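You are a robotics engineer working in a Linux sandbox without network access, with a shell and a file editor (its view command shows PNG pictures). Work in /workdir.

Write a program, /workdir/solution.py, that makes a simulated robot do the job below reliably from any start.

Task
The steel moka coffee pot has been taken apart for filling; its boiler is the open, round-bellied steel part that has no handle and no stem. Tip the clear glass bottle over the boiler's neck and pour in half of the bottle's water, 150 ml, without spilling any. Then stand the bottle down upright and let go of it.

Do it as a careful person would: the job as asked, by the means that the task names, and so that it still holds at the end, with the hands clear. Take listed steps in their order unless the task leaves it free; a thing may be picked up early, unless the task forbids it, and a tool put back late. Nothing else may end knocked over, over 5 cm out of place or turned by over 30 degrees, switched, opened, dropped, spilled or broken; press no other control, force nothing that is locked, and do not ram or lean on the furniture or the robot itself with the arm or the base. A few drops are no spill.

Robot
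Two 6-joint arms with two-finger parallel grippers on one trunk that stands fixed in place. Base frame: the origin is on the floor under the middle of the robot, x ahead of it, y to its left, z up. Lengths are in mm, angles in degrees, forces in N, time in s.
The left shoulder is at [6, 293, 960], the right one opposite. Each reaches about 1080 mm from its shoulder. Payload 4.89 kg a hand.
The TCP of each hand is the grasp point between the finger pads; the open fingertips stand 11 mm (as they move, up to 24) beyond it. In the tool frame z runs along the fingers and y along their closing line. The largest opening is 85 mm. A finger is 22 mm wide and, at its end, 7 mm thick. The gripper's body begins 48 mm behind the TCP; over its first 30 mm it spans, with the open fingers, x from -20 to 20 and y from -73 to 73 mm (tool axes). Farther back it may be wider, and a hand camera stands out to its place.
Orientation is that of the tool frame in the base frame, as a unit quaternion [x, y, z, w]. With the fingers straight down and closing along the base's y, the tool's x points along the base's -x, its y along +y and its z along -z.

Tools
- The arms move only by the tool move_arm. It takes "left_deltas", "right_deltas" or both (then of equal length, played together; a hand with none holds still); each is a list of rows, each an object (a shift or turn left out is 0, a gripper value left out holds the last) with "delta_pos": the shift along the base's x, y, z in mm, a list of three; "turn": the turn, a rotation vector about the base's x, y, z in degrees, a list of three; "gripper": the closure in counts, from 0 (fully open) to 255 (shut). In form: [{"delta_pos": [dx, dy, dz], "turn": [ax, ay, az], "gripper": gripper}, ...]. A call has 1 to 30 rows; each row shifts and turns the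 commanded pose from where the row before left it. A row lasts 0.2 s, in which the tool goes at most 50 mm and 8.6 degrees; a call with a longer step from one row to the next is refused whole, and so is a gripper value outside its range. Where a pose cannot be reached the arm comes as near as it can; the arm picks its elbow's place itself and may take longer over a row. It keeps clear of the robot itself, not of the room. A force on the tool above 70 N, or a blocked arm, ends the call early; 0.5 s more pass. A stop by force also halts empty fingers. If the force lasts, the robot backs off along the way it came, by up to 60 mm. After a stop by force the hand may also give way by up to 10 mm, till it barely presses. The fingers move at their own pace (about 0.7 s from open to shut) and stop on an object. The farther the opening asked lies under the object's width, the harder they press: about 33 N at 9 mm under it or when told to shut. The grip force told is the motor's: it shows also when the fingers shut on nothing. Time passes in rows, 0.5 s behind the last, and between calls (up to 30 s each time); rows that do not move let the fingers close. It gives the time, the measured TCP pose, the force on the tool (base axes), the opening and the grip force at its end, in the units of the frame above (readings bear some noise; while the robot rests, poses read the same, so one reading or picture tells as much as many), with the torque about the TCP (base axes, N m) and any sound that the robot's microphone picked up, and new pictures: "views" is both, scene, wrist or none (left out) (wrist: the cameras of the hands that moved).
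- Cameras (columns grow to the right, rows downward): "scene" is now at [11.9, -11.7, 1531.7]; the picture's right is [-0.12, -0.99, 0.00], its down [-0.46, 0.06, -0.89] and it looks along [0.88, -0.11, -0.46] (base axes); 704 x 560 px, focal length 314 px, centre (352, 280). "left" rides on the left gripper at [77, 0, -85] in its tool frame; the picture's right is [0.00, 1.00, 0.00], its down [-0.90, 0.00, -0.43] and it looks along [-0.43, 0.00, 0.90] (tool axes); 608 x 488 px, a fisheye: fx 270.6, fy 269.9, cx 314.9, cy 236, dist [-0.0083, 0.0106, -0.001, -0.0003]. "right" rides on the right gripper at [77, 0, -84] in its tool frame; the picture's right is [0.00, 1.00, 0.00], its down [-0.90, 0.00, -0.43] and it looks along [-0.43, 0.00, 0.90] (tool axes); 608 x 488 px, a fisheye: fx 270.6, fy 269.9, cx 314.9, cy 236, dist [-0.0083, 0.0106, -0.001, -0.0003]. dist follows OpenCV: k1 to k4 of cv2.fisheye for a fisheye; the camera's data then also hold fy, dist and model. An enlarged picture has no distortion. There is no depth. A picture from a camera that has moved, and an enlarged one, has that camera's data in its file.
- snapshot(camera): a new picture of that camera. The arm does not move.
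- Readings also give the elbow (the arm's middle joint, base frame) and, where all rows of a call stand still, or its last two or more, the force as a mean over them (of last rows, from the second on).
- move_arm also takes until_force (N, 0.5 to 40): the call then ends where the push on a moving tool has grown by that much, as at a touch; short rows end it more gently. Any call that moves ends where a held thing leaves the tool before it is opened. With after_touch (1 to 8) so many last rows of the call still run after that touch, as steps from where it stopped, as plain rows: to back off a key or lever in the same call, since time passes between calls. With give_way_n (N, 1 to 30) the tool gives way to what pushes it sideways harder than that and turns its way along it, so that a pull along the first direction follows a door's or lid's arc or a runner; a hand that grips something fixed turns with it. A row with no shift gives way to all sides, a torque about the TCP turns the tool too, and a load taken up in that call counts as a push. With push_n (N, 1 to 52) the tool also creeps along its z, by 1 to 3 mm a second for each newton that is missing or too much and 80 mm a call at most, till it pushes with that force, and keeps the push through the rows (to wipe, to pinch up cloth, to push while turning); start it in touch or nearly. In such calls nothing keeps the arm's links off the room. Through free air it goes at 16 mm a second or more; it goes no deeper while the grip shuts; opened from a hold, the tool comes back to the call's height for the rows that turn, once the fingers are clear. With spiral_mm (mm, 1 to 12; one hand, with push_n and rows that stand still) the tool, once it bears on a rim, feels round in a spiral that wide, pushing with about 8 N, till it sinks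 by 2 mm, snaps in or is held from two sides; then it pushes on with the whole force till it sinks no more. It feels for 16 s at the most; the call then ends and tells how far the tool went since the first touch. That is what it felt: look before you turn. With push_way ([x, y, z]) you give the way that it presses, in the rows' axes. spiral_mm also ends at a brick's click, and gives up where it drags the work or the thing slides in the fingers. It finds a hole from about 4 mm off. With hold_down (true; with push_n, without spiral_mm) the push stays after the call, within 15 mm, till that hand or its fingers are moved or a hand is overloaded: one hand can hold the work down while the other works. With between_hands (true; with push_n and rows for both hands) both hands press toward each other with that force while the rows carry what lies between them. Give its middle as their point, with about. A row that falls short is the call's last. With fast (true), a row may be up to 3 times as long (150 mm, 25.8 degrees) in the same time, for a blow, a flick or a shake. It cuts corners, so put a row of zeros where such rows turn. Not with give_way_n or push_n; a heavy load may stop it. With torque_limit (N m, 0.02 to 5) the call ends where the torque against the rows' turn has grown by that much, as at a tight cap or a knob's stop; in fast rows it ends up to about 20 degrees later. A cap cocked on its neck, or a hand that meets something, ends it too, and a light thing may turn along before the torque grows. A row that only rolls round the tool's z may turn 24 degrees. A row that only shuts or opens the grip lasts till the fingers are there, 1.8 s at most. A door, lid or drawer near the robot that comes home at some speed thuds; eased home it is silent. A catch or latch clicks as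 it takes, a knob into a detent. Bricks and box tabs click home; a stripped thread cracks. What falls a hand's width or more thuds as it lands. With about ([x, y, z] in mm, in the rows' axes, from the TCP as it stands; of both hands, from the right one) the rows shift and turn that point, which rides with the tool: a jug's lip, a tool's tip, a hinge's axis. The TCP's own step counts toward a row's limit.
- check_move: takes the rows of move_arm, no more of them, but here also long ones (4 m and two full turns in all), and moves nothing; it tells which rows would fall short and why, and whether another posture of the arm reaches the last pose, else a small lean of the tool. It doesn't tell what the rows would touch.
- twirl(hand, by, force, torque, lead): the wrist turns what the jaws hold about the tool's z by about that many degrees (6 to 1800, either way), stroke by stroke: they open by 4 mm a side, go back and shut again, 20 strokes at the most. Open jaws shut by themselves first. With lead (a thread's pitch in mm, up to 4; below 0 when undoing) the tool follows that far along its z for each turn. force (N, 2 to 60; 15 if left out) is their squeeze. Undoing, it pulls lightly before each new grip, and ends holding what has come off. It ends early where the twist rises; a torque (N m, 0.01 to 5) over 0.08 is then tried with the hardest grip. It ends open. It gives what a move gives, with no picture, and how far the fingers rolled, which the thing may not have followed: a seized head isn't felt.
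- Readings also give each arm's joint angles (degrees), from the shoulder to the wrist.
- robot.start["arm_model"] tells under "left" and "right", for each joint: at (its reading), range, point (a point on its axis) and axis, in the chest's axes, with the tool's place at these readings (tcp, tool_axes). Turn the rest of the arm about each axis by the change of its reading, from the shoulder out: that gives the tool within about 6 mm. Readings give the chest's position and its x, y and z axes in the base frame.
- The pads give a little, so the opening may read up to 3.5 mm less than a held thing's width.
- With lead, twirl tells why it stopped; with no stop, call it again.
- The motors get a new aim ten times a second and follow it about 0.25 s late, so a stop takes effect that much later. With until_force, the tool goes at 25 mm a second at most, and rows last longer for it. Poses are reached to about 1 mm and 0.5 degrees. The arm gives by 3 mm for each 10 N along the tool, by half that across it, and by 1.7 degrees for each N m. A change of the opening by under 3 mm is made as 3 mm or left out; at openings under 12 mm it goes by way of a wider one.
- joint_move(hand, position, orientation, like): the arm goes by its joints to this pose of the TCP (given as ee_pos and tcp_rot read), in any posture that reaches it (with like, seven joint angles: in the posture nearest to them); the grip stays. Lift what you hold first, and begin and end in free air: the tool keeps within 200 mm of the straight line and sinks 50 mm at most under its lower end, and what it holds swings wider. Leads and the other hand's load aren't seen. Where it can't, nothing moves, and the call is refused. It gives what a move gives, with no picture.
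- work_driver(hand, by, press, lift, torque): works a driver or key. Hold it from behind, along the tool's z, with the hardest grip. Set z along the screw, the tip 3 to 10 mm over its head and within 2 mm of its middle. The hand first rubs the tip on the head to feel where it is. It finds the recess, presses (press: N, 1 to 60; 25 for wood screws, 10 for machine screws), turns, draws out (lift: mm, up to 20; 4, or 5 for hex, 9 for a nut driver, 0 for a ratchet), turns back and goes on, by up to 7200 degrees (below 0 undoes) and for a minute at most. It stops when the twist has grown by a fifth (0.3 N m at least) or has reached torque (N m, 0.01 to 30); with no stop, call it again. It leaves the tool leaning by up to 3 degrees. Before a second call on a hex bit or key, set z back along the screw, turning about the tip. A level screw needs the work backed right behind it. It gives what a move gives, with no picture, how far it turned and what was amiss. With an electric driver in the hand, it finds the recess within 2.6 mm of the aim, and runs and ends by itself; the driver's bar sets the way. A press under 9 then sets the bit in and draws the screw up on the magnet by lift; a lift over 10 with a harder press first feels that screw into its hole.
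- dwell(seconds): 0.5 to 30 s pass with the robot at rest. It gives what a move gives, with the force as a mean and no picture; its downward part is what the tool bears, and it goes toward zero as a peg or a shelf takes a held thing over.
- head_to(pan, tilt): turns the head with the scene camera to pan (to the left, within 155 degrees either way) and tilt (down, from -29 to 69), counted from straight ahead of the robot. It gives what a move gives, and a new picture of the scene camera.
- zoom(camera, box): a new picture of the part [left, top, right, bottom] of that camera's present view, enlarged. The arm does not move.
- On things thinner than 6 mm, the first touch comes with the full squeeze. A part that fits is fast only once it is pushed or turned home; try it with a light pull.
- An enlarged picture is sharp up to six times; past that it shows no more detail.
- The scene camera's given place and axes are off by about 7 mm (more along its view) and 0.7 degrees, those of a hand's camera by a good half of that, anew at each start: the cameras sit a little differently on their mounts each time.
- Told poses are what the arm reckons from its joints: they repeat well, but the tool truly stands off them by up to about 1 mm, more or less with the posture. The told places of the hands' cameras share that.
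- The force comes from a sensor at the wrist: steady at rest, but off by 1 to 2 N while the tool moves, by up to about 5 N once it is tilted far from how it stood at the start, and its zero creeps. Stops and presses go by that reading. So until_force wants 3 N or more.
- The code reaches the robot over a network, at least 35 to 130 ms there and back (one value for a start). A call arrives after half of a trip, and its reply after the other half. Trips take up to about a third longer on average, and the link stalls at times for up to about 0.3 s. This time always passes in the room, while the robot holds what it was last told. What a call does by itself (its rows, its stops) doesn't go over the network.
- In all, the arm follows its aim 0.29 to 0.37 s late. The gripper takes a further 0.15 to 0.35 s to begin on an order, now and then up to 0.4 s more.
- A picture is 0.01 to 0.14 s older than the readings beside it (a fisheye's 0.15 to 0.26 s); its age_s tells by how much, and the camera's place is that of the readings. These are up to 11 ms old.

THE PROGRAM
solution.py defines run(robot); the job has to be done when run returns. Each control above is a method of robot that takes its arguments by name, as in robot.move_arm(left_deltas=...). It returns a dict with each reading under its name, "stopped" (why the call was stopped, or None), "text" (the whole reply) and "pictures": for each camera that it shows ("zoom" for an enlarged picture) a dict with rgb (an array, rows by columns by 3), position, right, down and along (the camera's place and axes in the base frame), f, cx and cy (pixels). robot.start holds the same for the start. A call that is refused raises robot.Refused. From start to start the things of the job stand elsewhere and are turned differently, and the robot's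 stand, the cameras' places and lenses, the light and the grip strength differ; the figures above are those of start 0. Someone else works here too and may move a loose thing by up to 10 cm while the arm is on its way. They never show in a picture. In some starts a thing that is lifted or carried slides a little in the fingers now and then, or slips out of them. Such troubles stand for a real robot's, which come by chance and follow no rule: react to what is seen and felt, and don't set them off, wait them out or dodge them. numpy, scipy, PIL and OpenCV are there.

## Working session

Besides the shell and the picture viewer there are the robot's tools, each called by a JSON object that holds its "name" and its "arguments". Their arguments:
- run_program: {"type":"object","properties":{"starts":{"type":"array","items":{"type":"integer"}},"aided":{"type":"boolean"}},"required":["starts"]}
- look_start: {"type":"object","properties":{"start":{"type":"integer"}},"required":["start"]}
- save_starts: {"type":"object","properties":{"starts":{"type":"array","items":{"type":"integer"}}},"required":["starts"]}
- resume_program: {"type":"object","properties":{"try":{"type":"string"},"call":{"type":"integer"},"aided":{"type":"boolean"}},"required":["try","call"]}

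Start 0 reads:
time_s: 0.0
left_ee_pos: [359.5, 145.6, 1281.2]
left_tcp_rot: [0.001, 1.0, 0.0, 0.0]
left_ft_force: [0.0, 0.0, 0.0]
left_ft_torque: [0.0, 0.0, 0.0]
left_grip_width: 85.1
left_grip_force: 0.1
left_joint angles: [23.2, -10.9, 0.0, 79.1, 68.1, 90.0, 23.1]
left_elbow: [-17.0, 445.0, 1377.2]
right_ee_pos: [521.3, -206.6, 1195.0]
right_tcp_rot: [0.001, 1.0, 0.0, 0.0]
right_ft_force: [0.0, 0.0, 0.0]
right_ft_torque: [0.0, 0.0, 0.0]
right_grip_width: 85.1
right_grip_force: 0.2
right_joint angles: [9.5, 0.2, 0.0, 82.2, 82.4, 90.0, 9.6]
right_elbow: [60.0, -413.0, 1385.0]
chest position: [-0.1, 0.2, 960.0]
chest axes: [[1.0, -0.0004, 0.0], [0.0004, 1.0, 0.0], [0.0, 0.0, 1.0]]
head pan, tilt: [-6.8, 27.6]
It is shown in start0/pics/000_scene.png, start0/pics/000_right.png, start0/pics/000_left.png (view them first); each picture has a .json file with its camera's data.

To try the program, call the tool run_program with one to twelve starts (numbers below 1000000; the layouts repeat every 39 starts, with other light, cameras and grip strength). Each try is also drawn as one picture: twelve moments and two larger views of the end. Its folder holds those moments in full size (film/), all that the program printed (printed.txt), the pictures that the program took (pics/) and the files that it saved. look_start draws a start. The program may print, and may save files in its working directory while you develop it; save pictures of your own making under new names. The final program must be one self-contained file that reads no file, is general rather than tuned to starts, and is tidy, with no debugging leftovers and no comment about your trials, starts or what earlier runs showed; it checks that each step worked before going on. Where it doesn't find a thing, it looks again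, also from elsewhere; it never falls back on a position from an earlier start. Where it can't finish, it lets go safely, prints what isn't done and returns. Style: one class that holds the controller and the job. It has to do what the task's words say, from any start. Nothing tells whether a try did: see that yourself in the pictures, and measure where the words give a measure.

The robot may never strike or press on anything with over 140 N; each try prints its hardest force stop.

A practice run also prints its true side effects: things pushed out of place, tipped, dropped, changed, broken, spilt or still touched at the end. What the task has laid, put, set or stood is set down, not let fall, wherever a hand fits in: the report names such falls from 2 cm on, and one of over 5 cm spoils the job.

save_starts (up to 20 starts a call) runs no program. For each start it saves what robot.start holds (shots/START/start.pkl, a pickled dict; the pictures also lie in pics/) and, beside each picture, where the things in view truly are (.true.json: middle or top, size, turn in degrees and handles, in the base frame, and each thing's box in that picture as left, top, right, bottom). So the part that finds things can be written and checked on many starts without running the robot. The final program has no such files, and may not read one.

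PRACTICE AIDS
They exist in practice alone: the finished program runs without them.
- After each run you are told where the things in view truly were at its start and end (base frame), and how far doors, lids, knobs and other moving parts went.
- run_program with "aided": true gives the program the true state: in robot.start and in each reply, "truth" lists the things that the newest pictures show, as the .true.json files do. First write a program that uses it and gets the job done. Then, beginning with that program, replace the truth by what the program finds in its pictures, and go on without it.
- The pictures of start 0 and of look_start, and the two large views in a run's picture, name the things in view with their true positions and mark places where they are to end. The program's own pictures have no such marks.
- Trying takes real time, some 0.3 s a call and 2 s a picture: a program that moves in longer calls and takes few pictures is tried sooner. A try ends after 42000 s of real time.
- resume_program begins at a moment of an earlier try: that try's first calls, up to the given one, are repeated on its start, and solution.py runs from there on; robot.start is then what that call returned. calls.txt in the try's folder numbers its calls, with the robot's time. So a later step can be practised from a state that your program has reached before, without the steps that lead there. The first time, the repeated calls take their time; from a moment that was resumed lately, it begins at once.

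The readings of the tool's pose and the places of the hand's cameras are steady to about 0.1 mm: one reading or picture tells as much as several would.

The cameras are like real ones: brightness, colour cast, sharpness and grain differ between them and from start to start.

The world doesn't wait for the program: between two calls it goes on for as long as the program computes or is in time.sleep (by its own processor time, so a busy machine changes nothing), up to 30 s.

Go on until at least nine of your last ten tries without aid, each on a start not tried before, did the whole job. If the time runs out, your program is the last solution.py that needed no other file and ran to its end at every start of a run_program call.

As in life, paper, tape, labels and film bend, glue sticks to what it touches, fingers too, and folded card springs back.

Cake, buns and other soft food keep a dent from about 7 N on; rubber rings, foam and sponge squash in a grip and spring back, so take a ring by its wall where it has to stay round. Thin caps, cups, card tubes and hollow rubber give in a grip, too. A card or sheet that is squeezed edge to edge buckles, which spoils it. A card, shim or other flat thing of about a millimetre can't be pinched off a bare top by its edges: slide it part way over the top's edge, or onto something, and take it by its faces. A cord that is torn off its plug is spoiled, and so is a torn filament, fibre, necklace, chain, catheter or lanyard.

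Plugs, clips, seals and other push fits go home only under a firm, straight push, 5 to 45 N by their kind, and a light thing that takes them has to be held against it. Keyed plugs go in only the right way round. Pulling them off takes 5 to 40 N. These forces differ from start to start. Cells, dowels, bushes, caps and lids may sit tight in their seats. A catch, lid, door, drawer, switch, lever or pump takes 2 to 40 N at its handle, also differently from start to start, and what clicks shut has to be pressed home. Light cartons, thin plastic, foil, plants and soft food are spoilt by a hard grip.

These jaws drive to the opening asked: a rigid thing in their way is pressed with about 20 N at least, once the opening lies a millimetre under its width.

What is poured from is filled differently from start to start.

```bash
cd /workdir; ls -laR . | head -50; cat start0/pics/*.json; nproc; python3 -c "import cv2, scipy, numpy, sys; print(cv2.__version__, scipy.__version__, numpy.__version__, sys.version)"
```

```text
.:
total 16
drwxr-xr-x  4 agent agent 4096 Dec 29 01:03 .
drwxr-xr-x 22 root  root  4096 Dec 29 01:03 ..
drwxr-xr-x  2 agent agent 4096 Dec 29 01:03 pics
drwxr-xr-x  3 agent agent 4096 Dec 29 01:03 start0

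./pics:
total 8
drwxr-xr-x 2 agent agent 4096 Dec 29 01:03 .
drwxr-xr-x 4 agent agent 4096 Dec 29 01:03 ..

./start0:
total 12
drwxr-xr-x 3 agent agent 4096 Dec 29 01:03 .
drwxr-xr-x 4 agent agent 4096 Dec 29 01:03 ..
drwxr-xr-x 2 agent agent 4096 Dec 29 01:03 pics

./start0/pics:
total 1304
drwxr-xr-x 2 agent agent   4096 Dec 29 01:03 .
drwxr-xr-x 3 agent agent   4096 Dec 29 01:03 ..
-rw-r--r-- 1 agent agent    266 Jan  1  1970 000_left.json
-rw-r--r-- 1 agent agent 427047 Jan  1  1970 000_left.png
-rw-r--r-- 1 agent agent    271 Jan  1  1970 000_right.json
-rw-r--r-- 1 agent agent 370470 Jan  1  1970 000_right.png
-rw-r--r-- 1 agent agent    193 Jan  1  1970 000_scene.json
-rw-r--r-- 1 agent agent 509816 Jan  1  1970 000_scene.png
{"position": [282.6, 146.0, 1365.3], "right": [0.0008, 1.0, 0.0012], "down": [0.9028, -0.0013, 0.43], "along": [0.43, 0.0008, -0.9028], "f": 270.6, "cx": 314.9, "cy": 236.0, "fy": 269.9, "dist": [-0.0083, 0.0106, -0.001, -0.0003], "model": "fisheye", "age_s": 0.214}{"position": [444.0, -206.3, 1278.8], "right": [0.0011, 1.0, 0.0015], "down": [0.9025, -0.0016, 0.4307], "along": [0.4307, 0.0008, -0.9025], "f": 270.6, "cx": 314.9, "cy": 236.0, "fy": 269.9, "dist": [-0.0083, 0.0106, -0.001, -0.0003], "model": "fisheye", "age_s": 0.197}{"position": [11.9, -11.7, 1531.7], "right": [-0.1187, -0.9929, 0.0], "down": [-0.4598, 0.055, -0.8863], "along": [0.88, -0.1052, -0.4631], "f": 313.8, "cx": 352.0, "cy": 280.0, "age_s": 0.042}2
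4.12.0 1.16.1 2.3.5 3.13.15 (main, Aug  5 2026, 12:25:43) [GCC 15.3.0]
```

View /workdir/start0/pics/000_scene.png

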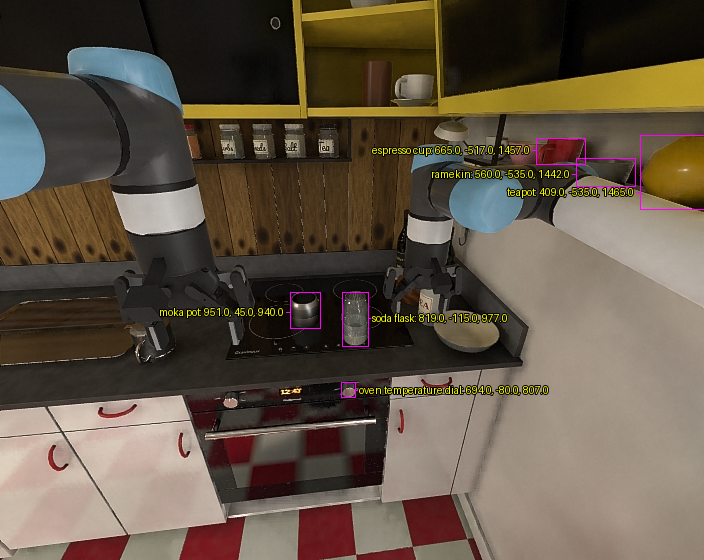

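View /workdir/start0/pics/000_right.png

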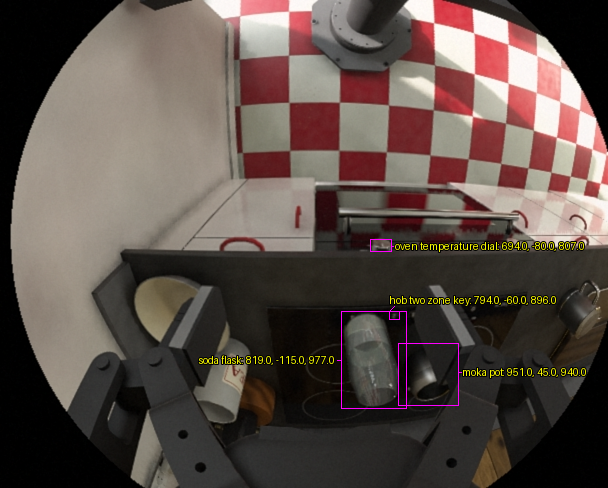

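View /workdir/start0/pics/000_left.png

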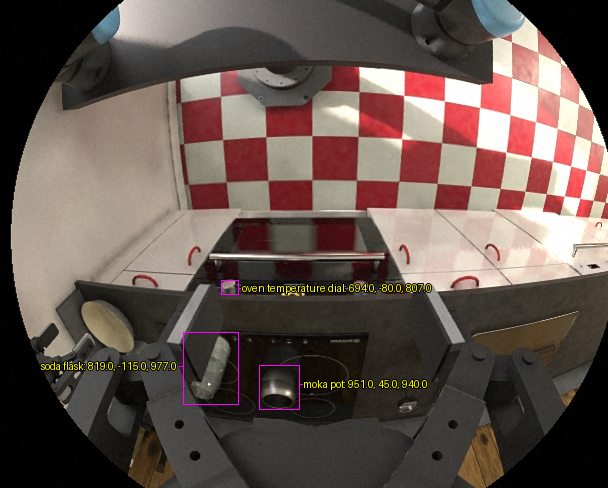

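{"name": "save_starts", "arguments": {"starts": [0,1,2,3,4,5,6,7,8,9,10,11,12,13,14,15,16,17,18,19]}}

```text
shots/0: start.pkl, pics/000_scene.true.json, pics/000_right.true.json, pics/000_left.true.json
shots/1: start.pkl, pics/000_scene.true.json, pics/000_right.true.json, pics/000_left.true.json
shots/2: start.pkl, pics/000_scene.true.json, pics/000_right.true.json, pics/000_left.true.json
shots/3: start.pkl, pics/000_scene.true.json, pics/000_right.true.json, pics/000_left.true.json
shots/4: start.pkl, pics/000_scene.true.json, pics/000_right.true.json, pics/000_left.true.json
shots/5: start.pkl, pics/000_scene.true.json, pics/000_right.true.json, pics/000_left.true.json
shots/6: start.pkl, pics/000_scene.true.json, pics/000_right.true.json, pics/000_left.true.json
shots/7: start.pkl, pics/000_scene.true.json, pics/000_right.true.json, pics/000_left.true.json
shots/8: start.pkl, pics/000_scene.true.json, pics/000_right.true.json, pics/000_left.true.json
shots/9: start.pkl, pics/000_scene.true.json, pics/000_right.true.json, pics/000_left.true.json
shots/10: start.pkl, pics/000_scene.true.json, pics/000_right.true.json, pics/000_left.true.json
shots/11: start.pkl, pics/000_scene.true.json, pics/000_right.true.json, pics/000_left.true.json
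shots/12: start.pkl, pics/000_scene.true.json, pics/000_right.true.json, pics/000_left.true.json
shots/13: start.pkl, pics/000_scene.true.json, pics/000_right.true.json, pics/000_left.true.json
shots/14: start.pkl, pics/000_scene.true.json, pics/000_right.true.json, pics/000_left.true.json
shots/15: start.pkl, pics/000_scene.true.json, pics/000_right.true.json, pics/000_left.true.json
shots/16: start.pkl, pics/000_scene.true.json, pics/000_right.true.json, pics/000_left.true.json
shots/17: start.pkl, pics/000_scene.true.json, pics/000_right.true.json, pics/000_left.true.json
shots/18: start.pkl, pics/000_scene.true.json, pics/000_right.true.json, pics/000_left.true.json
shots/19: start.pkl, pics/000_scene.true.json, pics/000_right.true.json, pics/000_left.true.json
```

```bash
cd /workdir; ls shots/0/pics; cat shots/0/pics/*.true.json; python3 -c "
import pickle
s=pickle.load(open('shots/0/start.pkl','rb'))
for k,v in s.items():
    if k=='pictures':
        for c,p in v.items(): print(c,{a:(b.shape if a=='rgb' else b) for a,b in p.items()})
    else: print(k,repr(v))
"
```

```text
000_left.json
000_left.png
000_left.true.json
000_right.json
000_right.png
000_right.true.json
000_scene.json
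000_scene.png
000_scene.true.json
{"time_s": 0.0, "things": [{"name": "soda flask", "centre": [819.0, -115.0, 977.0], "size": [80.0, 76.0, 162.0], "yaw": 23.0, "tilt": 0, "foot_top_z": [896.0, 1058.0], "box": [183, 332, 238, 404]}, {"name": "moka pot", "centre": [951.0, 45.0, 940.0], "size": [106.0, 101.0, 88.0], "yaw": 27.0, "tilt": 0, "foot_top_z": [896.0, 984.0], "box": [259, 365, 299, 409]}, {"name": "ramekin", "centre": [560.0, -535.0, 1442.0], "size": [86.0, 82.0, 40.0], "yaw": 180.0, "tilt": 0, "foot_top_z": [1422.0, 1462.0]}, {"name": "hob two zone key", "centre": [794.0, -60.0, 896.0], "handles": [[794.0, -60.0, 898.0]], "moves": "slides", "axis": [0.0, 0.0, -1.0], "now": -0.0, "shut_open": [0.0, 2.0]}, {"name": "espresso cup", "centre": [665.0, -517.0, 1457.0], "size": [103.0, 64.0, 70.0], "yaw": 105.0, "tilt": 0, "foot_top_z": [1422.0, 1492.0], "handles": [[654.0, -474.0, 1462.0]]}, {"name": "teapot", "centre": [409.0, -535.0, 1465.0], "size": [185.0, 112.0, 87.0], "yaw": -20.0, "tilt": 0, "foot_top_z": [1422.0, 1509.0]}, {"name": "oven temperature dial", "centre": [694.0, -80.0, 807.0], "handles": [[691.0, -80.0, 807.0]], "moves": "turns", "axis": [1.0, 0.0, 0.0], "pivot": [705.0, -80.0, 807.0], "now": -0.0, "shut_open": [0.0, 260.0], "box": [221, 280, 238, 294]}]}{"time_s": 0.0, "things": [{"name": "soda flask", "centre": [819.0, -115.0, 977.0], "size": [80.0, 76.0, 162.0], "yaw": 23.0, "tilt": 0, "foot_top_z": [896.0, 1058.0], "box": [341, 311, 406, 408]}, {"name": "moka pot", "centre": [951.0, 45.0, 940.0], "size": [106.0, 101.0, 88.0], "yaw": 27.0, "tilt": 0, "foot_top_z": [896.0, 984.0], "box": [398, 343, 458, 405]}, {"name": "ramekin", "centre": [560.0, -535.0, 1442.0], "size": [86.0, 82.0, 40.0], "yaw": 180.0, "tilt": 0, "foot_top_z": [1422.0, 1462.0]},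 {"name": "hob two zone key", "centre": [794.0, -60.0, 896.0], "handles": [[794.0, -60.0, 898.0]], "moves": "slides", "axis": [0.0, 0.0, -1.0], "now": -0.0, "shut_open": [0.0, 2.0], "box": [389, 311, 399, 319]}, {"name": "espresso cup", "centre": [665.0, -517.0, 1457.0], "size": [103.0, 64.0, 70.0], "yaw": 105.0, "tilt": 0, "foot_top_z": [1422.0, 1492.0], "handles": [[654.0, -474.0, 1462.0]]}, {"name": "teapot", "centre": [409.0, -535.0, 1465.0], "size": [185.0, 112.0, 87.0], "yaw": -20.0, "tilt": 0, "foot_top_z": [1422.0, 1509.0]}, {"name": "oven temperature dial", "centre": [694.0, -80.0, 807.0], "handles": [[691.0, -80.0, 807.0]], "moves": "turns", "axis": [1.0, 0.0, 0.0], "pivot": [705.0, -80.0, 807.0], "now": -0.0, "shut_open": [0.0, 260.0], "box": [370, 239, 391, 251]}]}{"time_s": 0.0, "things": [{"name": "soda flask", "centre": [819.0, -115.0, 977.0], "size": [80.0, 76.0, 162.0], "yaw": 23.0, "tilt": 0, "foot_top_z": [896.0, 1058.0], "box": [342, 292, 368, 346]}, {"name": "moka pot", "centre": [951.0, 45.0, 940.0], "size": [106.0, 101.0, 88.0], "yaw": 27.0, "tilt": 0, "foot_top_z": [896.0, 984.0], "box": [290, 292, 320, 328]}, {"name": "ramekin", "centre": [560.0, -535.0, 1442.0], "size": [86.0, 82.0, 40.0], "yaw": 180.0, "tilt": 0, "foot_top_z": [1422.0, 1462.0], "box": [576, 158, 635, 186]}, {"name": "hob two zone key", "centre": [794.0, -60.0, 896.0], "handles": [[794.0, -60.0, 898.0]], "moves": "slides", "axis": [0.0, 0.0, -1.0], "now": -0.0, "shut_open": [0.0, 2.0]}, {"name": "espresso cup", "centre": [665.0, -517.0, 1457.0], "size": [103.0, 64.0, 70.0], "yaw": 105.0, "tilt": 0, "foot_top_z": [1422.0, 1492.0], "handles": [[654.0, -474.0, 1462.0]], "box": [536, 138, 585, 164]}, {"name": "teapot", "centre": [409.0, -535.0, 1465.0], "size": [185.0, 112.0, 87.0],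 "yaw": -20.0, "tilt": 0, "foot_top_z": [1422.0, 1509.0], "box": [640, 135, 704, 209]}, {"name": "oven temperature dial", "centre": [694.0, -80.0, 807.0], "handles": [[691.0, -80.0, 807.0]], "moves": "turns", "axis": [1.0, 0.0, 0.0], "pivot": [705.0, -80.0, 807.0], "now": -0.0, "shut_open": [0.0, 260.0], "box": [341, 382, 355, 397]}]}stopped None
text 'time_s: 0.0\nleft_ee_pos: [359.5, 145.6, 1281.2]\nleft_tcp_rot: [0.001, 1.0, 0.0, 0.0]\nleft_ft_force: [0.0, 0.0, 0.0]\nleft_ft_torque: [0.0, 0.0, 0.0]\nleft_grip_width: 85.1\nleft_grip_force: 0.1\nleft_joint angles: [23.2, -10.9, 0.0, 79.1, 68.1, 90.0, 23.1]\nleft_elbow: [-17.0, 445.0, 1377.2]\nright_ee_pos: [521.3, -206.6, 1195.0]\nright_tcp_rot: [0.001, 1.0, 0.0, 0.0]\nright_ft_force: [0.0, 0.0, 0.0]\nright_ft_torque: [0.0, 0.0, 0.0]\nright_grip_width: 85.1\nright_grip_force: 0.2\nright_joint angles: [9.5, 0.2, 0.0, 82.2, 82.4, 90.0, 9.6]\nright_elbow: [60.0, -413.0, 1385.0]\nchest position: [-0.1, 0.2, 960.0]\nchest axes: [[1.0, -0.0004, 0.0], [0.0004, 1.0, 0.0], [0.0, 0.0, 1.0]]\nhead pan, tilt: [-6.8, 27.6]'
time_s 0.0
left_ee_pos [359.5, 145.6, 1281.2]
left_tcp_rot [0.001, 1.0, 0.0, 0.0]
left_ft_force [0.0, 0.0, 0.0]
left_ft_torque [0.0, 0.0, 0.0]
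left_grip_width 85.1
left_grip_force 0.1
left_joint angles [23.2, -10.9, 0.0, 79.1, 68.1, 90.0, 23.1]
left_elbow [-17.0, 445.0, 1377.2]
right_ee_pos [521.3, -206.6, 1195.0]
right_tcp_rot [0.001, 1.0, 0.0, 0.0]
right_ft_force [0.0, 0.0, 0.0]
right_ft_torque [0.0, 0.0, 0.0]
right_grip_width 85.1
right_grip_force 0.2
right_joint angles [9.5, 0.2, 0.0, 82.2, 82.4, 90.0, 9.6]
right_elbow [60.0, -413.0, 1385.0]
chest position [-0.1, 0.2, 960.0]
chest axes [[1.0, -0.0004, 0.0], [0.0004, 1.0, 0.0], [0.0, 0.0, 1.0]]
head pan, tilt [-6.8, 27.6]
scene {'position': array([  11.9,  -11.7, 1531.7]), 'right': array([-0.1187, -0.9929,  0.    ]), 'down': array([-0.4598,  0.055 , -0.8863]), 'along': array([ 0.88  , -0.1052, -0.4631]), 'f': 313.8, 'cx': 352.0, 'cy': 280.0, 'age_s': 0.042, 'rgb': (560, 704, 3)}
right {'position': array([ 444. , -206.3, 1278.8]), 'right': array([0.0011, 1.    , 0.0015]), 'down': array([ 0.9025, -0.0016,  0.4307]), 'along': array([ 4.307e-01,  8.000e-04, -9.025e-01]), 'f': 270.6, 'cx': 314.9, 'cy': 236.0, 'fy': 269.9, 'dist': array([-0.0083,  0.0106, -0.001 , -0.0003]), 'model': 'fisheye', 'age_s': 0.197, 'rgb': (488, 608, 3)}
left {'position': array([ 282.6,  146. , 1365.3]), 'right': array([8.0e-04, 1.0e+00, 1.2e-03]), 'down': array([ 0.9028, -0.0013,  0.43  ]), 'along': array([ 4.300e-01,  8.000e-04, -9.028e-01]), 'f': 270.6, 'cx': 314.9, 'cy': 236.0, 'fy': 269.9, 'dist': array([-0.0083,  0.0106, -0.001 , -0.0003]), 'model': 'fisheye', 'age_s': 0.214, 'rgb': (488, 608, 3)}
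arm_model {'left': {'at': [23.2, -10.92, 0.0, 79.06, 68.11, 90.03, 23.14], 'range': [[-170.0, 170.0], [-95.0, 112.0], [0.0, 0.0], [2.0, 164.0], [-66.0, 273.0], [-170.0, 170.0], [-175.0, 175.0]], 'point': [[60.0, 420.0, 0.0], [5.6, 293.2, 0.0], [5.6, 293.2, 0.0], [-16.7, 445.3, 417.3], [317.6, 301.9, 563.3], [267.6, 185.2, 563.3], [359.5, 145.9, 463.2]], 'axis': [[0.0, 0.0, -1.0], [0.394, 0.9191, 0.0], [0.0, 0.0, 0.0], [0.394, 0.9191, 0.0], [-0.394, -0.9191, 0.0], [0.9191, -0.394, -0.0006], [0.0004, -0.0007, 1.0]], 'slides': [False, False, False, False, False, False, False], 'tcp': [359.4, 146.0, 321.2], 'tool_axes': [[-1.0, 0.0011, 0.0004], [0.0011, 1.0, 0.0007], [-0.0004, 0.0007, -1.0]]}, 'right': {'at': [9.54, 0.2, 0.0, 82.17, 82.42, 89.96, 9.62], 'range': [[-170.0, 170.0], [-95.0, 112.0], [0.0, 0.0], [2.0, 164.0], [-66.0, 273.0], [-170.0, 170.0], [-175.0, 175.0]], 'point': [[60.0, -420.0, 0.0], [37.1, -283.9, 0.0], [37.1, -283.9, 0.0], [60.3, -412.9, 425.0], [443.4, -348.4, 477.0], [422.4, -223.2, 477.0], [521.1, -206.5, 377.1]], 'axis': [[0.0, 0.0, 1.0], [-0.1658, 0.9862, 0.0], [0.0, 0.0, 0.0], [-0.1658, 0.9862, 0.0], [0.1658, -0.9862, 0.0], [-0.9862, -0.1658, -0.0008], [0.0006, 0.0008, -1.0]], 'slides': [False, False, False, False, False, False, False], 'tcp': [521.2, -206.4, 235.1], 'tool_axes': [[-1.0, 0.0014, -0.0006], [0.0014, 1.0, 0.0008], [0.0006, 0.0008, -1.0]]}}
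```

{"name": "save_starts", "arguments": {"starts": [20,21,22,23,24,25,26,27]}}

```text
shots/20: start.pkl, pics/000_scene.true.json, pics/000_right.true.json, pics/000_left.true.json
shots/21: start.pkl, pics/000_scene.true.json, pics/000_right.true.json, pics/000_left.true.json
shots/22: start.pkl, pics/000_scene.true.json, pics/000_right.true.json, pics/000_left.true.json
shots/23: start.pkl, pics/000_scene.true.json, pics/000_right.true.json, pics/000_left.true.json
shots/24: start.pkl, pics/000_scene.true.json, pics/000_right.true.json, pics/000_left.true.json
shots/25: start.pkl, pics/000_scene.true.json, pics/000_right.true.json, pics/000_left.true.json
shots/26: start.pkl, pics/000_scene.true.json, pics/000_right.true.json, pics/000_left.true.json
shots/27: start.pkl, pics/000_scene.true.json, pics/000_right.true.json, pics/000_left.true.json
```

```bash
cd /workdir; cat > summ.py <<'E'
import pickle, json, glob, numpy as np
from PIL import Image
ids=sorted(int(p.split('/')[1]) for p in glob.glob('shots/*'))
for i in ids:
    s=pickle.load(open(f'shots/{i}/start.pkl','rb'))
    t=json.load(open(f'shots/{i}/pics/000_scene.true.json'))
    print(i, s['left_ee_pos'], s['right_ee_pos'], s['head pan, tilt'], s['chest position'], s['pictures']['scene']['position'], s['pictures']['scene']['f'])
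    for th in t['things']:
        if 'size' in th: print('    ',th['name'],th['centre'],th['size'],th['yaw'],th['foot_top_z'])
for k in range(0,len(ids),6):
    ims=[pickle.load(open(f'shots/{i}/start.pkl','rb'))['pictures']['scene']['rgb'] for i in ids[k:k+6]]
    while len(ims)<6: ims.append(ims[0]*0)
    Image.fromarray(np.vstack([np.hstack(ims[:3]),np.hstack(ims[3:])])).save(f'/tmp/m{k//6}.png')
E
python3 summ.py
```

```text
0 [359.5, 145.6, 1281.2] [521.3, -206.6, 1195.0] [-6.8, 27.6] [-0.1, 0.2, 960.0] [  11.9  -11.7 1531.7] 313.8
     soda flask [819.0, -115.0, 977.0] [80.0, 76.0, 162.0] 23.0 [896.0, 1058.0]
     moka pot [951.0, 45.0, 940.0] [106.0, 101.0, 88.0] 27.0 [896.0, 984.0]
     ramekin [560.0, -535.0, 1442.0] [86.0, 82.0, 40.0] 180.0 [1422.0, 1462.0]
     espresso cup [665.0, -517.0, 1457.0] [103.0, 64.0, 70.0] 105.0 [1422.0, 1492.0]
     teapot [409.0, -535.0, 1465.0] [185.0, 112.0, 87.0] -20.0 [1422.0, 1509.0]
1 [417.4, 225.4, 1271.9] [493.5, -265.9, 1195.3] [-15.9, 30.1] [0.1, -0.1, 960.0] [   7.7  -26.7 1527.5] 280.2
     soda flask [830.0, -100.0, 977.0] [80.0, 76.0, 162.0] 180.0 [896.0, 1058.0]
     moka pot [957.0, 93.0, 940.0] [106.0, 101.0, 88.0] -114.0 [896.0, 984.0]
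     ramekin [560.0, -535.0, 1442.0] [86.0, 82.0, 40.0] 180.0 [1422.0, 1462.0]
     teapot [409.0, -535.0, 1465.0] [185.0, 112.0, 87.0] -20.0 [1422.0, 1509.0]
     espresso cup [665.0, -517.0, 1457.0] [103.0, 64.0, 70.0] 105.0 [1422.0, 1492.0]
     spice jar [290.0, -535.0, 1461.0] [46.0, 46.0, 78.0] 180.0 [1422.0, 1500.0]
     serving dish [759.0, -460.0, 918.0] [200.0, 200.0, 56.0] 180.0 [890.0, 946.0]
2 [419.4, 221.6, 1256.0] [500.1, -253.5, 1194.5] [16.6, 21.9] [-0.1, 0.0, 960.0] [  10.2   28.7 1541.6] 263.0
     soda flask [780.0, -100.0, 977.0] [80.0, 76.0, 162.0] 180.0 [896.0, 1058.0]
     moka pot [981.0, 92.0, 940.0] [106.0, 101.0, 88.0] -49.0 [896.0, 984.0]
     serving dish [700.0, -460.0, 918.0] [200.0, 200.0, 56.0] 180.0 [890.0, 946.0]
     open caddy [835.0, -400.0, 970.0] [92.0, 92.0, 160.0] -170.0 [890.0, 1050.0]
     sugar bowl [730.0, -535.0, 1450.0] [100.0, 100.0, 56.0] 180.0 [1422.0, 1478.0]
3 [505.7, 242.7, 1233.9] [494.0, -264.5, 1222.1] [-6.4, 37.2] [-0.1, 0.1, 960.1] [   6.8  -10.3 1515.7] 355.4
     soda flask [780.0, -150.0, 977.0] [80.0, 76.0, 162.0] 180.0 [896.0, 1058.0]
     moka pot [948.0, 94.0, 940.0] [106.0, 101.0, 88.0] -121.0 [896.0, 984.0]
     espresso cup [615.0, -567.0, 1457.0] [103.0, 64.0, 70.0] 105.0 [1422.0, 1492.0]
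     serving dish [689.0, -510.0, 918.0] [200.0, 200.0, 56.0] 180.0 [890.0, 946.0]
4 [368.8, 123.1, 1274.1] [359.6, -145.6, 1262.3] [-0.5, 33.7] [-0.1, -0.0, 960.1] [ 9.5000e+00 -8.0000e-01  1.5213e+03] 294.4
     soda flask [780.0, -150.0, 977.0] [80.0, 76.0, 162.0] 180.0 [896.0, 1058.0]
     moka pot [871.0, 117.0, 940.0] [106.0, 101.0, 88.0] 149.0 [896.0, 984.0]
5 [365.3, 130.9, 1296.3] [482.0, -285.5, 1227.2] [-20.7, 28.6] [0.0, 0.0, 960.0] [   5.9  -34.6 1530. ] 298.2
     soda flask [780.0, -200.0, 977.0] [80.0, 76.0, 162.0] 180.0 [896.0, 1058.0]
     moka pot [844.0, -18.0, 940.0] [106.0, 101.0, 88.0] -106.0 [896.0, 984.0]
     ramekin [510.0, -635.0, 1442.0] [86.0, 82.0, 40.0] 180.0 [1422.0, 1462.0]
     espresso cup [615.0, -617.0, 1457.0] [103.0, 64.0, 70.0] 105.0 [1422.0, 1492.0]
     teapot [358.0, -635.0, 1465.0] [185.0, 112.0, 87.0] -20.0 [1422.0, 1509.0]
6 [499.7, 254.5, 1229.3] [347.7, -171.4, 1248.8] [6.9, 30.4] [0.0, 0.1, 960.0] [  10.6   11.7 1526.9] 315.9
     soda flask [780.0, -150.0, 977.0] [80.0, 76.0, 162.0] 180.0 [896.0, 1058.0]
     moka pot [861.0, 117.0, 940.0] [106.0, 101.0, 88.0] 90.0 [896.0, 984.0]
7 [454.2, 137.9, 1229.9] [482.1, -286.2, 1215.8] [-10.5, 21.8] [-0.1, -0.1, 960.0] [  12.7  -18.4 1541.7] 306.4
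     soda flask [780.0, -200.0, 977.0] [80.0, 76.0, 162.0] 180.0 [896.0, 1058.0]
     moka pot [968.0, 127.0, 940.0] [106.0, 101.0, 88.0] -16.0 [896.0, 984.0]
     ramekin [510.0, -635.0, 1442.0] [86.0, 82.0, 40.0] 180.0 [1422.0, 1462.0]
     espresso cup [615.0, -617.0, 1457.0] [103.0, 64.0, 70.0] 105.0 [1422.0, 1492.0]
     teapot [358.0, -635.0, 1465.0] [185.0, 112.0, 87.0] -20.0 [1422.0, 1509.0]
8 [430.1, 200.7, 1257.5] [438.6, -180.9, 1239.5] [-4.7, 23.8] [-0.2, 0.0, 960.1] [  13.6   -8.2 1538.3] 269.1
     soda flask [780.0, -150.0, 977.0] [80.0, 76.0, 162.0] 180.0 [896.0, 1058.0]
     moka pot [953.0, 132.0, 940.0] [106.0, 101.0, 88.0] -33.0 [896.0, 984.0]
9 [370.6, 114.3, 1247.8] [433.7, -191.5, 1270.1] [-5.7, 29.0] [0.0, 0.2, 960.1] [  11.5   -9.6 1529.3] 265.7
     soda flask [780.0, -200.0, 977.0] [80.0, 76.0, 162.0] 180.0 [896.0, 1058.0]
     moka pot [898.0, 105.0, 940.0] [106.0, 101.0, 88.0] 86.0 [896.0, 984.0]
10 [365.5, 130.6, 1303.3] [323.7, -214.5, 1256.1] [-11.4, 26.2] [-0.1, 0.1, 959.9] [  11.2  -19.5 1534.2] 305.0
     soda flask [780.0, -200.0, 977.0] [80.0, 76.0, 162.0] 180.0 [896.0, 1058.0]
     moka pot [944.0, 2.0, 940.0] [106.0, 101.0, 88.0] 61.0 [896.0, 984.0]
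11 [443.5, 167.6, 1229.1] [517.3, -216.0, 1195.3] [-2.6, 25.9] [-0.1, -0.1, 960.1] [  13.1   -4.5 1534.6] 326.9
     soda flask [769.0, -156.0, 977.0] [80.0, 76.0, 162.0] -132.0 [896.0, 1058.0]
     moka pot [918.0, 141.0, 940.0] [106.0, 101.0, 88.0] 34.0 [896.0, 984.0]
     ramekin [510.0, -585.0, 1442.0] [86.0, 82.0, 40.0] 180.0 [1422.0, 1462.0]
     serving dish [704.0, -510.0, 918.0] [200.0, 200.0, 56.0] 180.0 [890.0, 946.0]
12 [372.2, 108.3, 1298.7] [346.3, -175.3, 1286.1] [-8.3, 29.5] [-0.1, 0.2, 959.9] [  10.8  -14.2 1528.4] 266.4
     soda flask [780.0, -250.0, 977.0] [80.0, 76.0, 162.0] 180.0 [896.0, 1058.0]
     moka pot [996.0, 4.0, 940.0] [106.0, 101.0, 88.0] 89.0 [896.0, 984.0]
13 [363.2, 135.9, 1315.6] [527.9, -188.9, 1195.7] [0.2, 27.4] [-0.1, -0.1, 960.2] [1.270e+01 4.000e-01 1.532e+03] 296.5
     soda flask [824.0, -121.0, 977.0] [80.0, 76.0, 162.0] 58.0 [896.0, 1058.0]
     moka pot [923.0, 51.0, 940.0] [106.0, 101.0, 88.0] -111.0 [896.0, 984.0]
     ramekin [560.0, -535.0, 1442.0] [86.0, 82.0, 40.0] 180.0 [1422.0, 1462.0]
     espresso cup [665.0, -517.0, 1457.0] [103.0, 64.0, 70.0] 105.0 [1422.0, 1492.0]
14 [381.4, 69.3, 1287.7] [343.0, -181.1, 1280.5] [-14.4, 40.1] [0.0, -0.1, 959.9] [   2.3  -22.7 1511. ] 286.0
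     soda flask [780.0, -200.0, 977.0] [80.0, 76.0, 162.0] 180.0 [896.0, 1058.0]
     moka pot [914.0, -37.0, 940.0] [106.0, 101.0, 88.0] 68.0 [896.0, 984.0]
15 [447.8, 157.3, 1232.5] [451.0, -145.7, 1223.0] [-9.6, 36.0] [-0.1, 0.1, 960.1] [   6.8  -15.7 1517.5] 327.6
     soda flask [780.0, -100.0, 977.0] [80.0, 76.0, 162.0] 180.0 [896.0, 1058.0]
     moka pot [873.0, 163.0, 940.0] [106.0, 101.0, 88.0] 106.0 [896.0, 984.0]
     ramekin [510.0, -535.0, 1442.0] [86.0, 82.0, 40.0] 180.0 [1422.0, 1462.0]
16 [373.8, 102.6, 1238.3] [393.3, -264.9, 1269.8] [-23.2, 30.6] [0.1, 0.0, 960.0] [   3.4  -38.4 1526.6] 262.6
     soda flask [780.0, -250.0, 977.0] [80.0, 76.0, 162.0] 180.0 [896.0, 1058.0]
     moka pot [905.0, -15.0, 940.0] [106.0, 101.0, 88.0] -105.0 [896.0, 984.0]
17 [355.6, 155.0, 1295.8] [438.1, -181.6, 1249.0] [-13.4, 35.6] [-0.1, -0.1, 959.9] [   5.8  -21.8 1518.2] 289.2
     soda flask [780.0, -150.0, 977.0] [80.0, 76.0, 162.0] 180.0 [896.0, 1058.0]
     moka pot [961.0, 84.0, 940.0] [106.0, 101.0, 88.0] 158.0 [896.0, 984.0]
18 [368.8, 121.4, 1260.7] [356.9, -152.8, 1255.4] [-5.7, 26.1] [0.0, 0.2, 959.9] [  12.6   -9.9 1534.2] 347.2
     soda flask [780.0, -150.0, 977.0] [80.0, 76.0, 162.0] 180.0 [896.0, 1058.0]
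     moka pot [949.0, 110.0, 940.0] [106.0, 101.0, 88.0] -144.0 [896.0, 984.0]
19 [456.8, 126.6, 1219.6] [356.8, -151.4, 1323.9] [-3.5, 36.5] [-0.0, 0.2, 960.0] [   7.6   -5.8 1516.6] 349.5
     soda flask [757.0, -201.0, 977.0] [80.0, 76.0, 162.0] 6.0 [896.0, 1058.0]
     moka pot [900.0, 77.0, 940.0] [106.0, 101.0, 88.0] -70.0 [896.0, 984.0]
20 [361.7, 140.3, 1293.8] [440.7, -176.9, 1220.3] [4.3, 31.2] [0.1, -0.1, 960.0] [  10.7    7.2 1525.5] 330.5
     soda flask [780.0, -150.0, 977.0] [80.0, 76.0, 162.0] 180.0 [896.0, 1058.0]
     moka pot [929.0, 146.0, 940.0] [106.0, 101.0, 88.0] -61.0 [896.0, 984.0]
21 [372.4, 107.3, 1297.5] [408.3, -240.0, 1250.2] [-12.2, 29.8] [-0.1, -0.1, 959.9] [   9.4  -20.5 1528. ] 304.0
     soda flask [780.0, -200.0, 977.0] [80.0, 76.0, 162.0] 180.0 [896.0, 1058.0]
     moka pot [986.0, -24.0, 940.0] [106.0, 101.0, 88.0] -149.0 [896.0, 984.0]
22 [364.1, 134.0, 1269.8] [351.5, -164.9, 1253.7] [-12.8, 31.6] [-0.1, 0.0, 960.1] [   8.4  -21.4 1524.9] 284.1
     soda flask [780.0, -150.0, 977.0] [80.0, 76.0, 162.0] 180.0 [896.0, 1058.0]
     moka pot [821.0, 119.0, 940.0] [106.0, 101.0, 88.0] 149.0 [896.0, 984.0]
23 [439.1, 178.9, 1237.2] [490.4, -273.0, 1223.4] [-7.8, 23.0] [-0.3, 0.1, 959.9] [  13.2  -13.5 1539.7] 341.5
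     soda flask [780.0, -200.0, 977.0] [80.0, 76.0, 162.0] 180.0 [896.0, 1058.0]
     moka pot [972.0, 35.0, 940.0] [106.0, 101.0, 88.0] 113.0 [896.0, 984.0]
     ramekin [510.0, -635.0, 1442.0] [86.0, 82.0, 40.0] 180.0 [1422.0, 1462.0]
     espresso cup [615.0, -617.0, 1457.0] [103.0, 64.0, 70.0] 105.0 [1422.0, 1492.0]
24 [443.7, 168.1, 1234.7] [403.5, -249.6, 1266.9] [-18.8, 37.8] [-0.1, -0.1, 960.0] [   1.9  -30.  1514.6] 291.3
     soda flask [775.0, -267.0, 977.0] [80.0, 76.0, 162.0] 61.0 [896.0, 1058.0]
     moka pot [933.0, 52.0, 940.0] [106.0, 101.0, 88.0] -52.0 [896.0, 984.0]
25 [362.1, 139.9, 1322.9] [455.7, -130.9, 1195.3] [-7.3, 39.9] [-0.0, -0.1, 960.1] [   4.6  -11.6 1511.2] 265.7
     soda flask [780.0, -100.0, 977.0] [80.0, 76.0, 162.0] 180.0 [896.0, 1058.0]
     moka pot [865.0, 146.0, 940.0] [106.0, 101.0, 88.0] -40.0 [896.0, 984.0]
26 [453.5, 137.3, 1232.5] [519.0, -212.4, 1194.7] [0.2, 37.5] [0.1, -0.0, 960.1] [7.1000e+00 3.0000e-01 1.5151e+03] 359.3
     soda flask [830.0, -100.0, 977.0] [80.0, 76.0, 162.0] 180.0 [896.0, 1058.0]
     moka pot [881.0, 48.0, 940.0] [106.0, 101.0, 88.0] -152.0 [896.0, 984.0]
     espresso cup [665.0, -517.0, 1457.0] [103.0, 64.0, 70.0] 105.0 [1422.0, 1492.0]
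27 [361.3, 142.4, 1318.3] [516.7, -217.5, 1195.3] [1.5, 34.5] [-0.1, -0.3, 960.0] [   9.     2.5 1519.9] 345.4
     soda flask [780.0, -150.0, 977.0] [80.0, 76.0, 162.0] 180.0 [896.0, 1058.0]
     moka pot [904.0, 129.0, 940.0] [106.0, 101.0, 88.0] -53.0 [896.0, 984.0]
```

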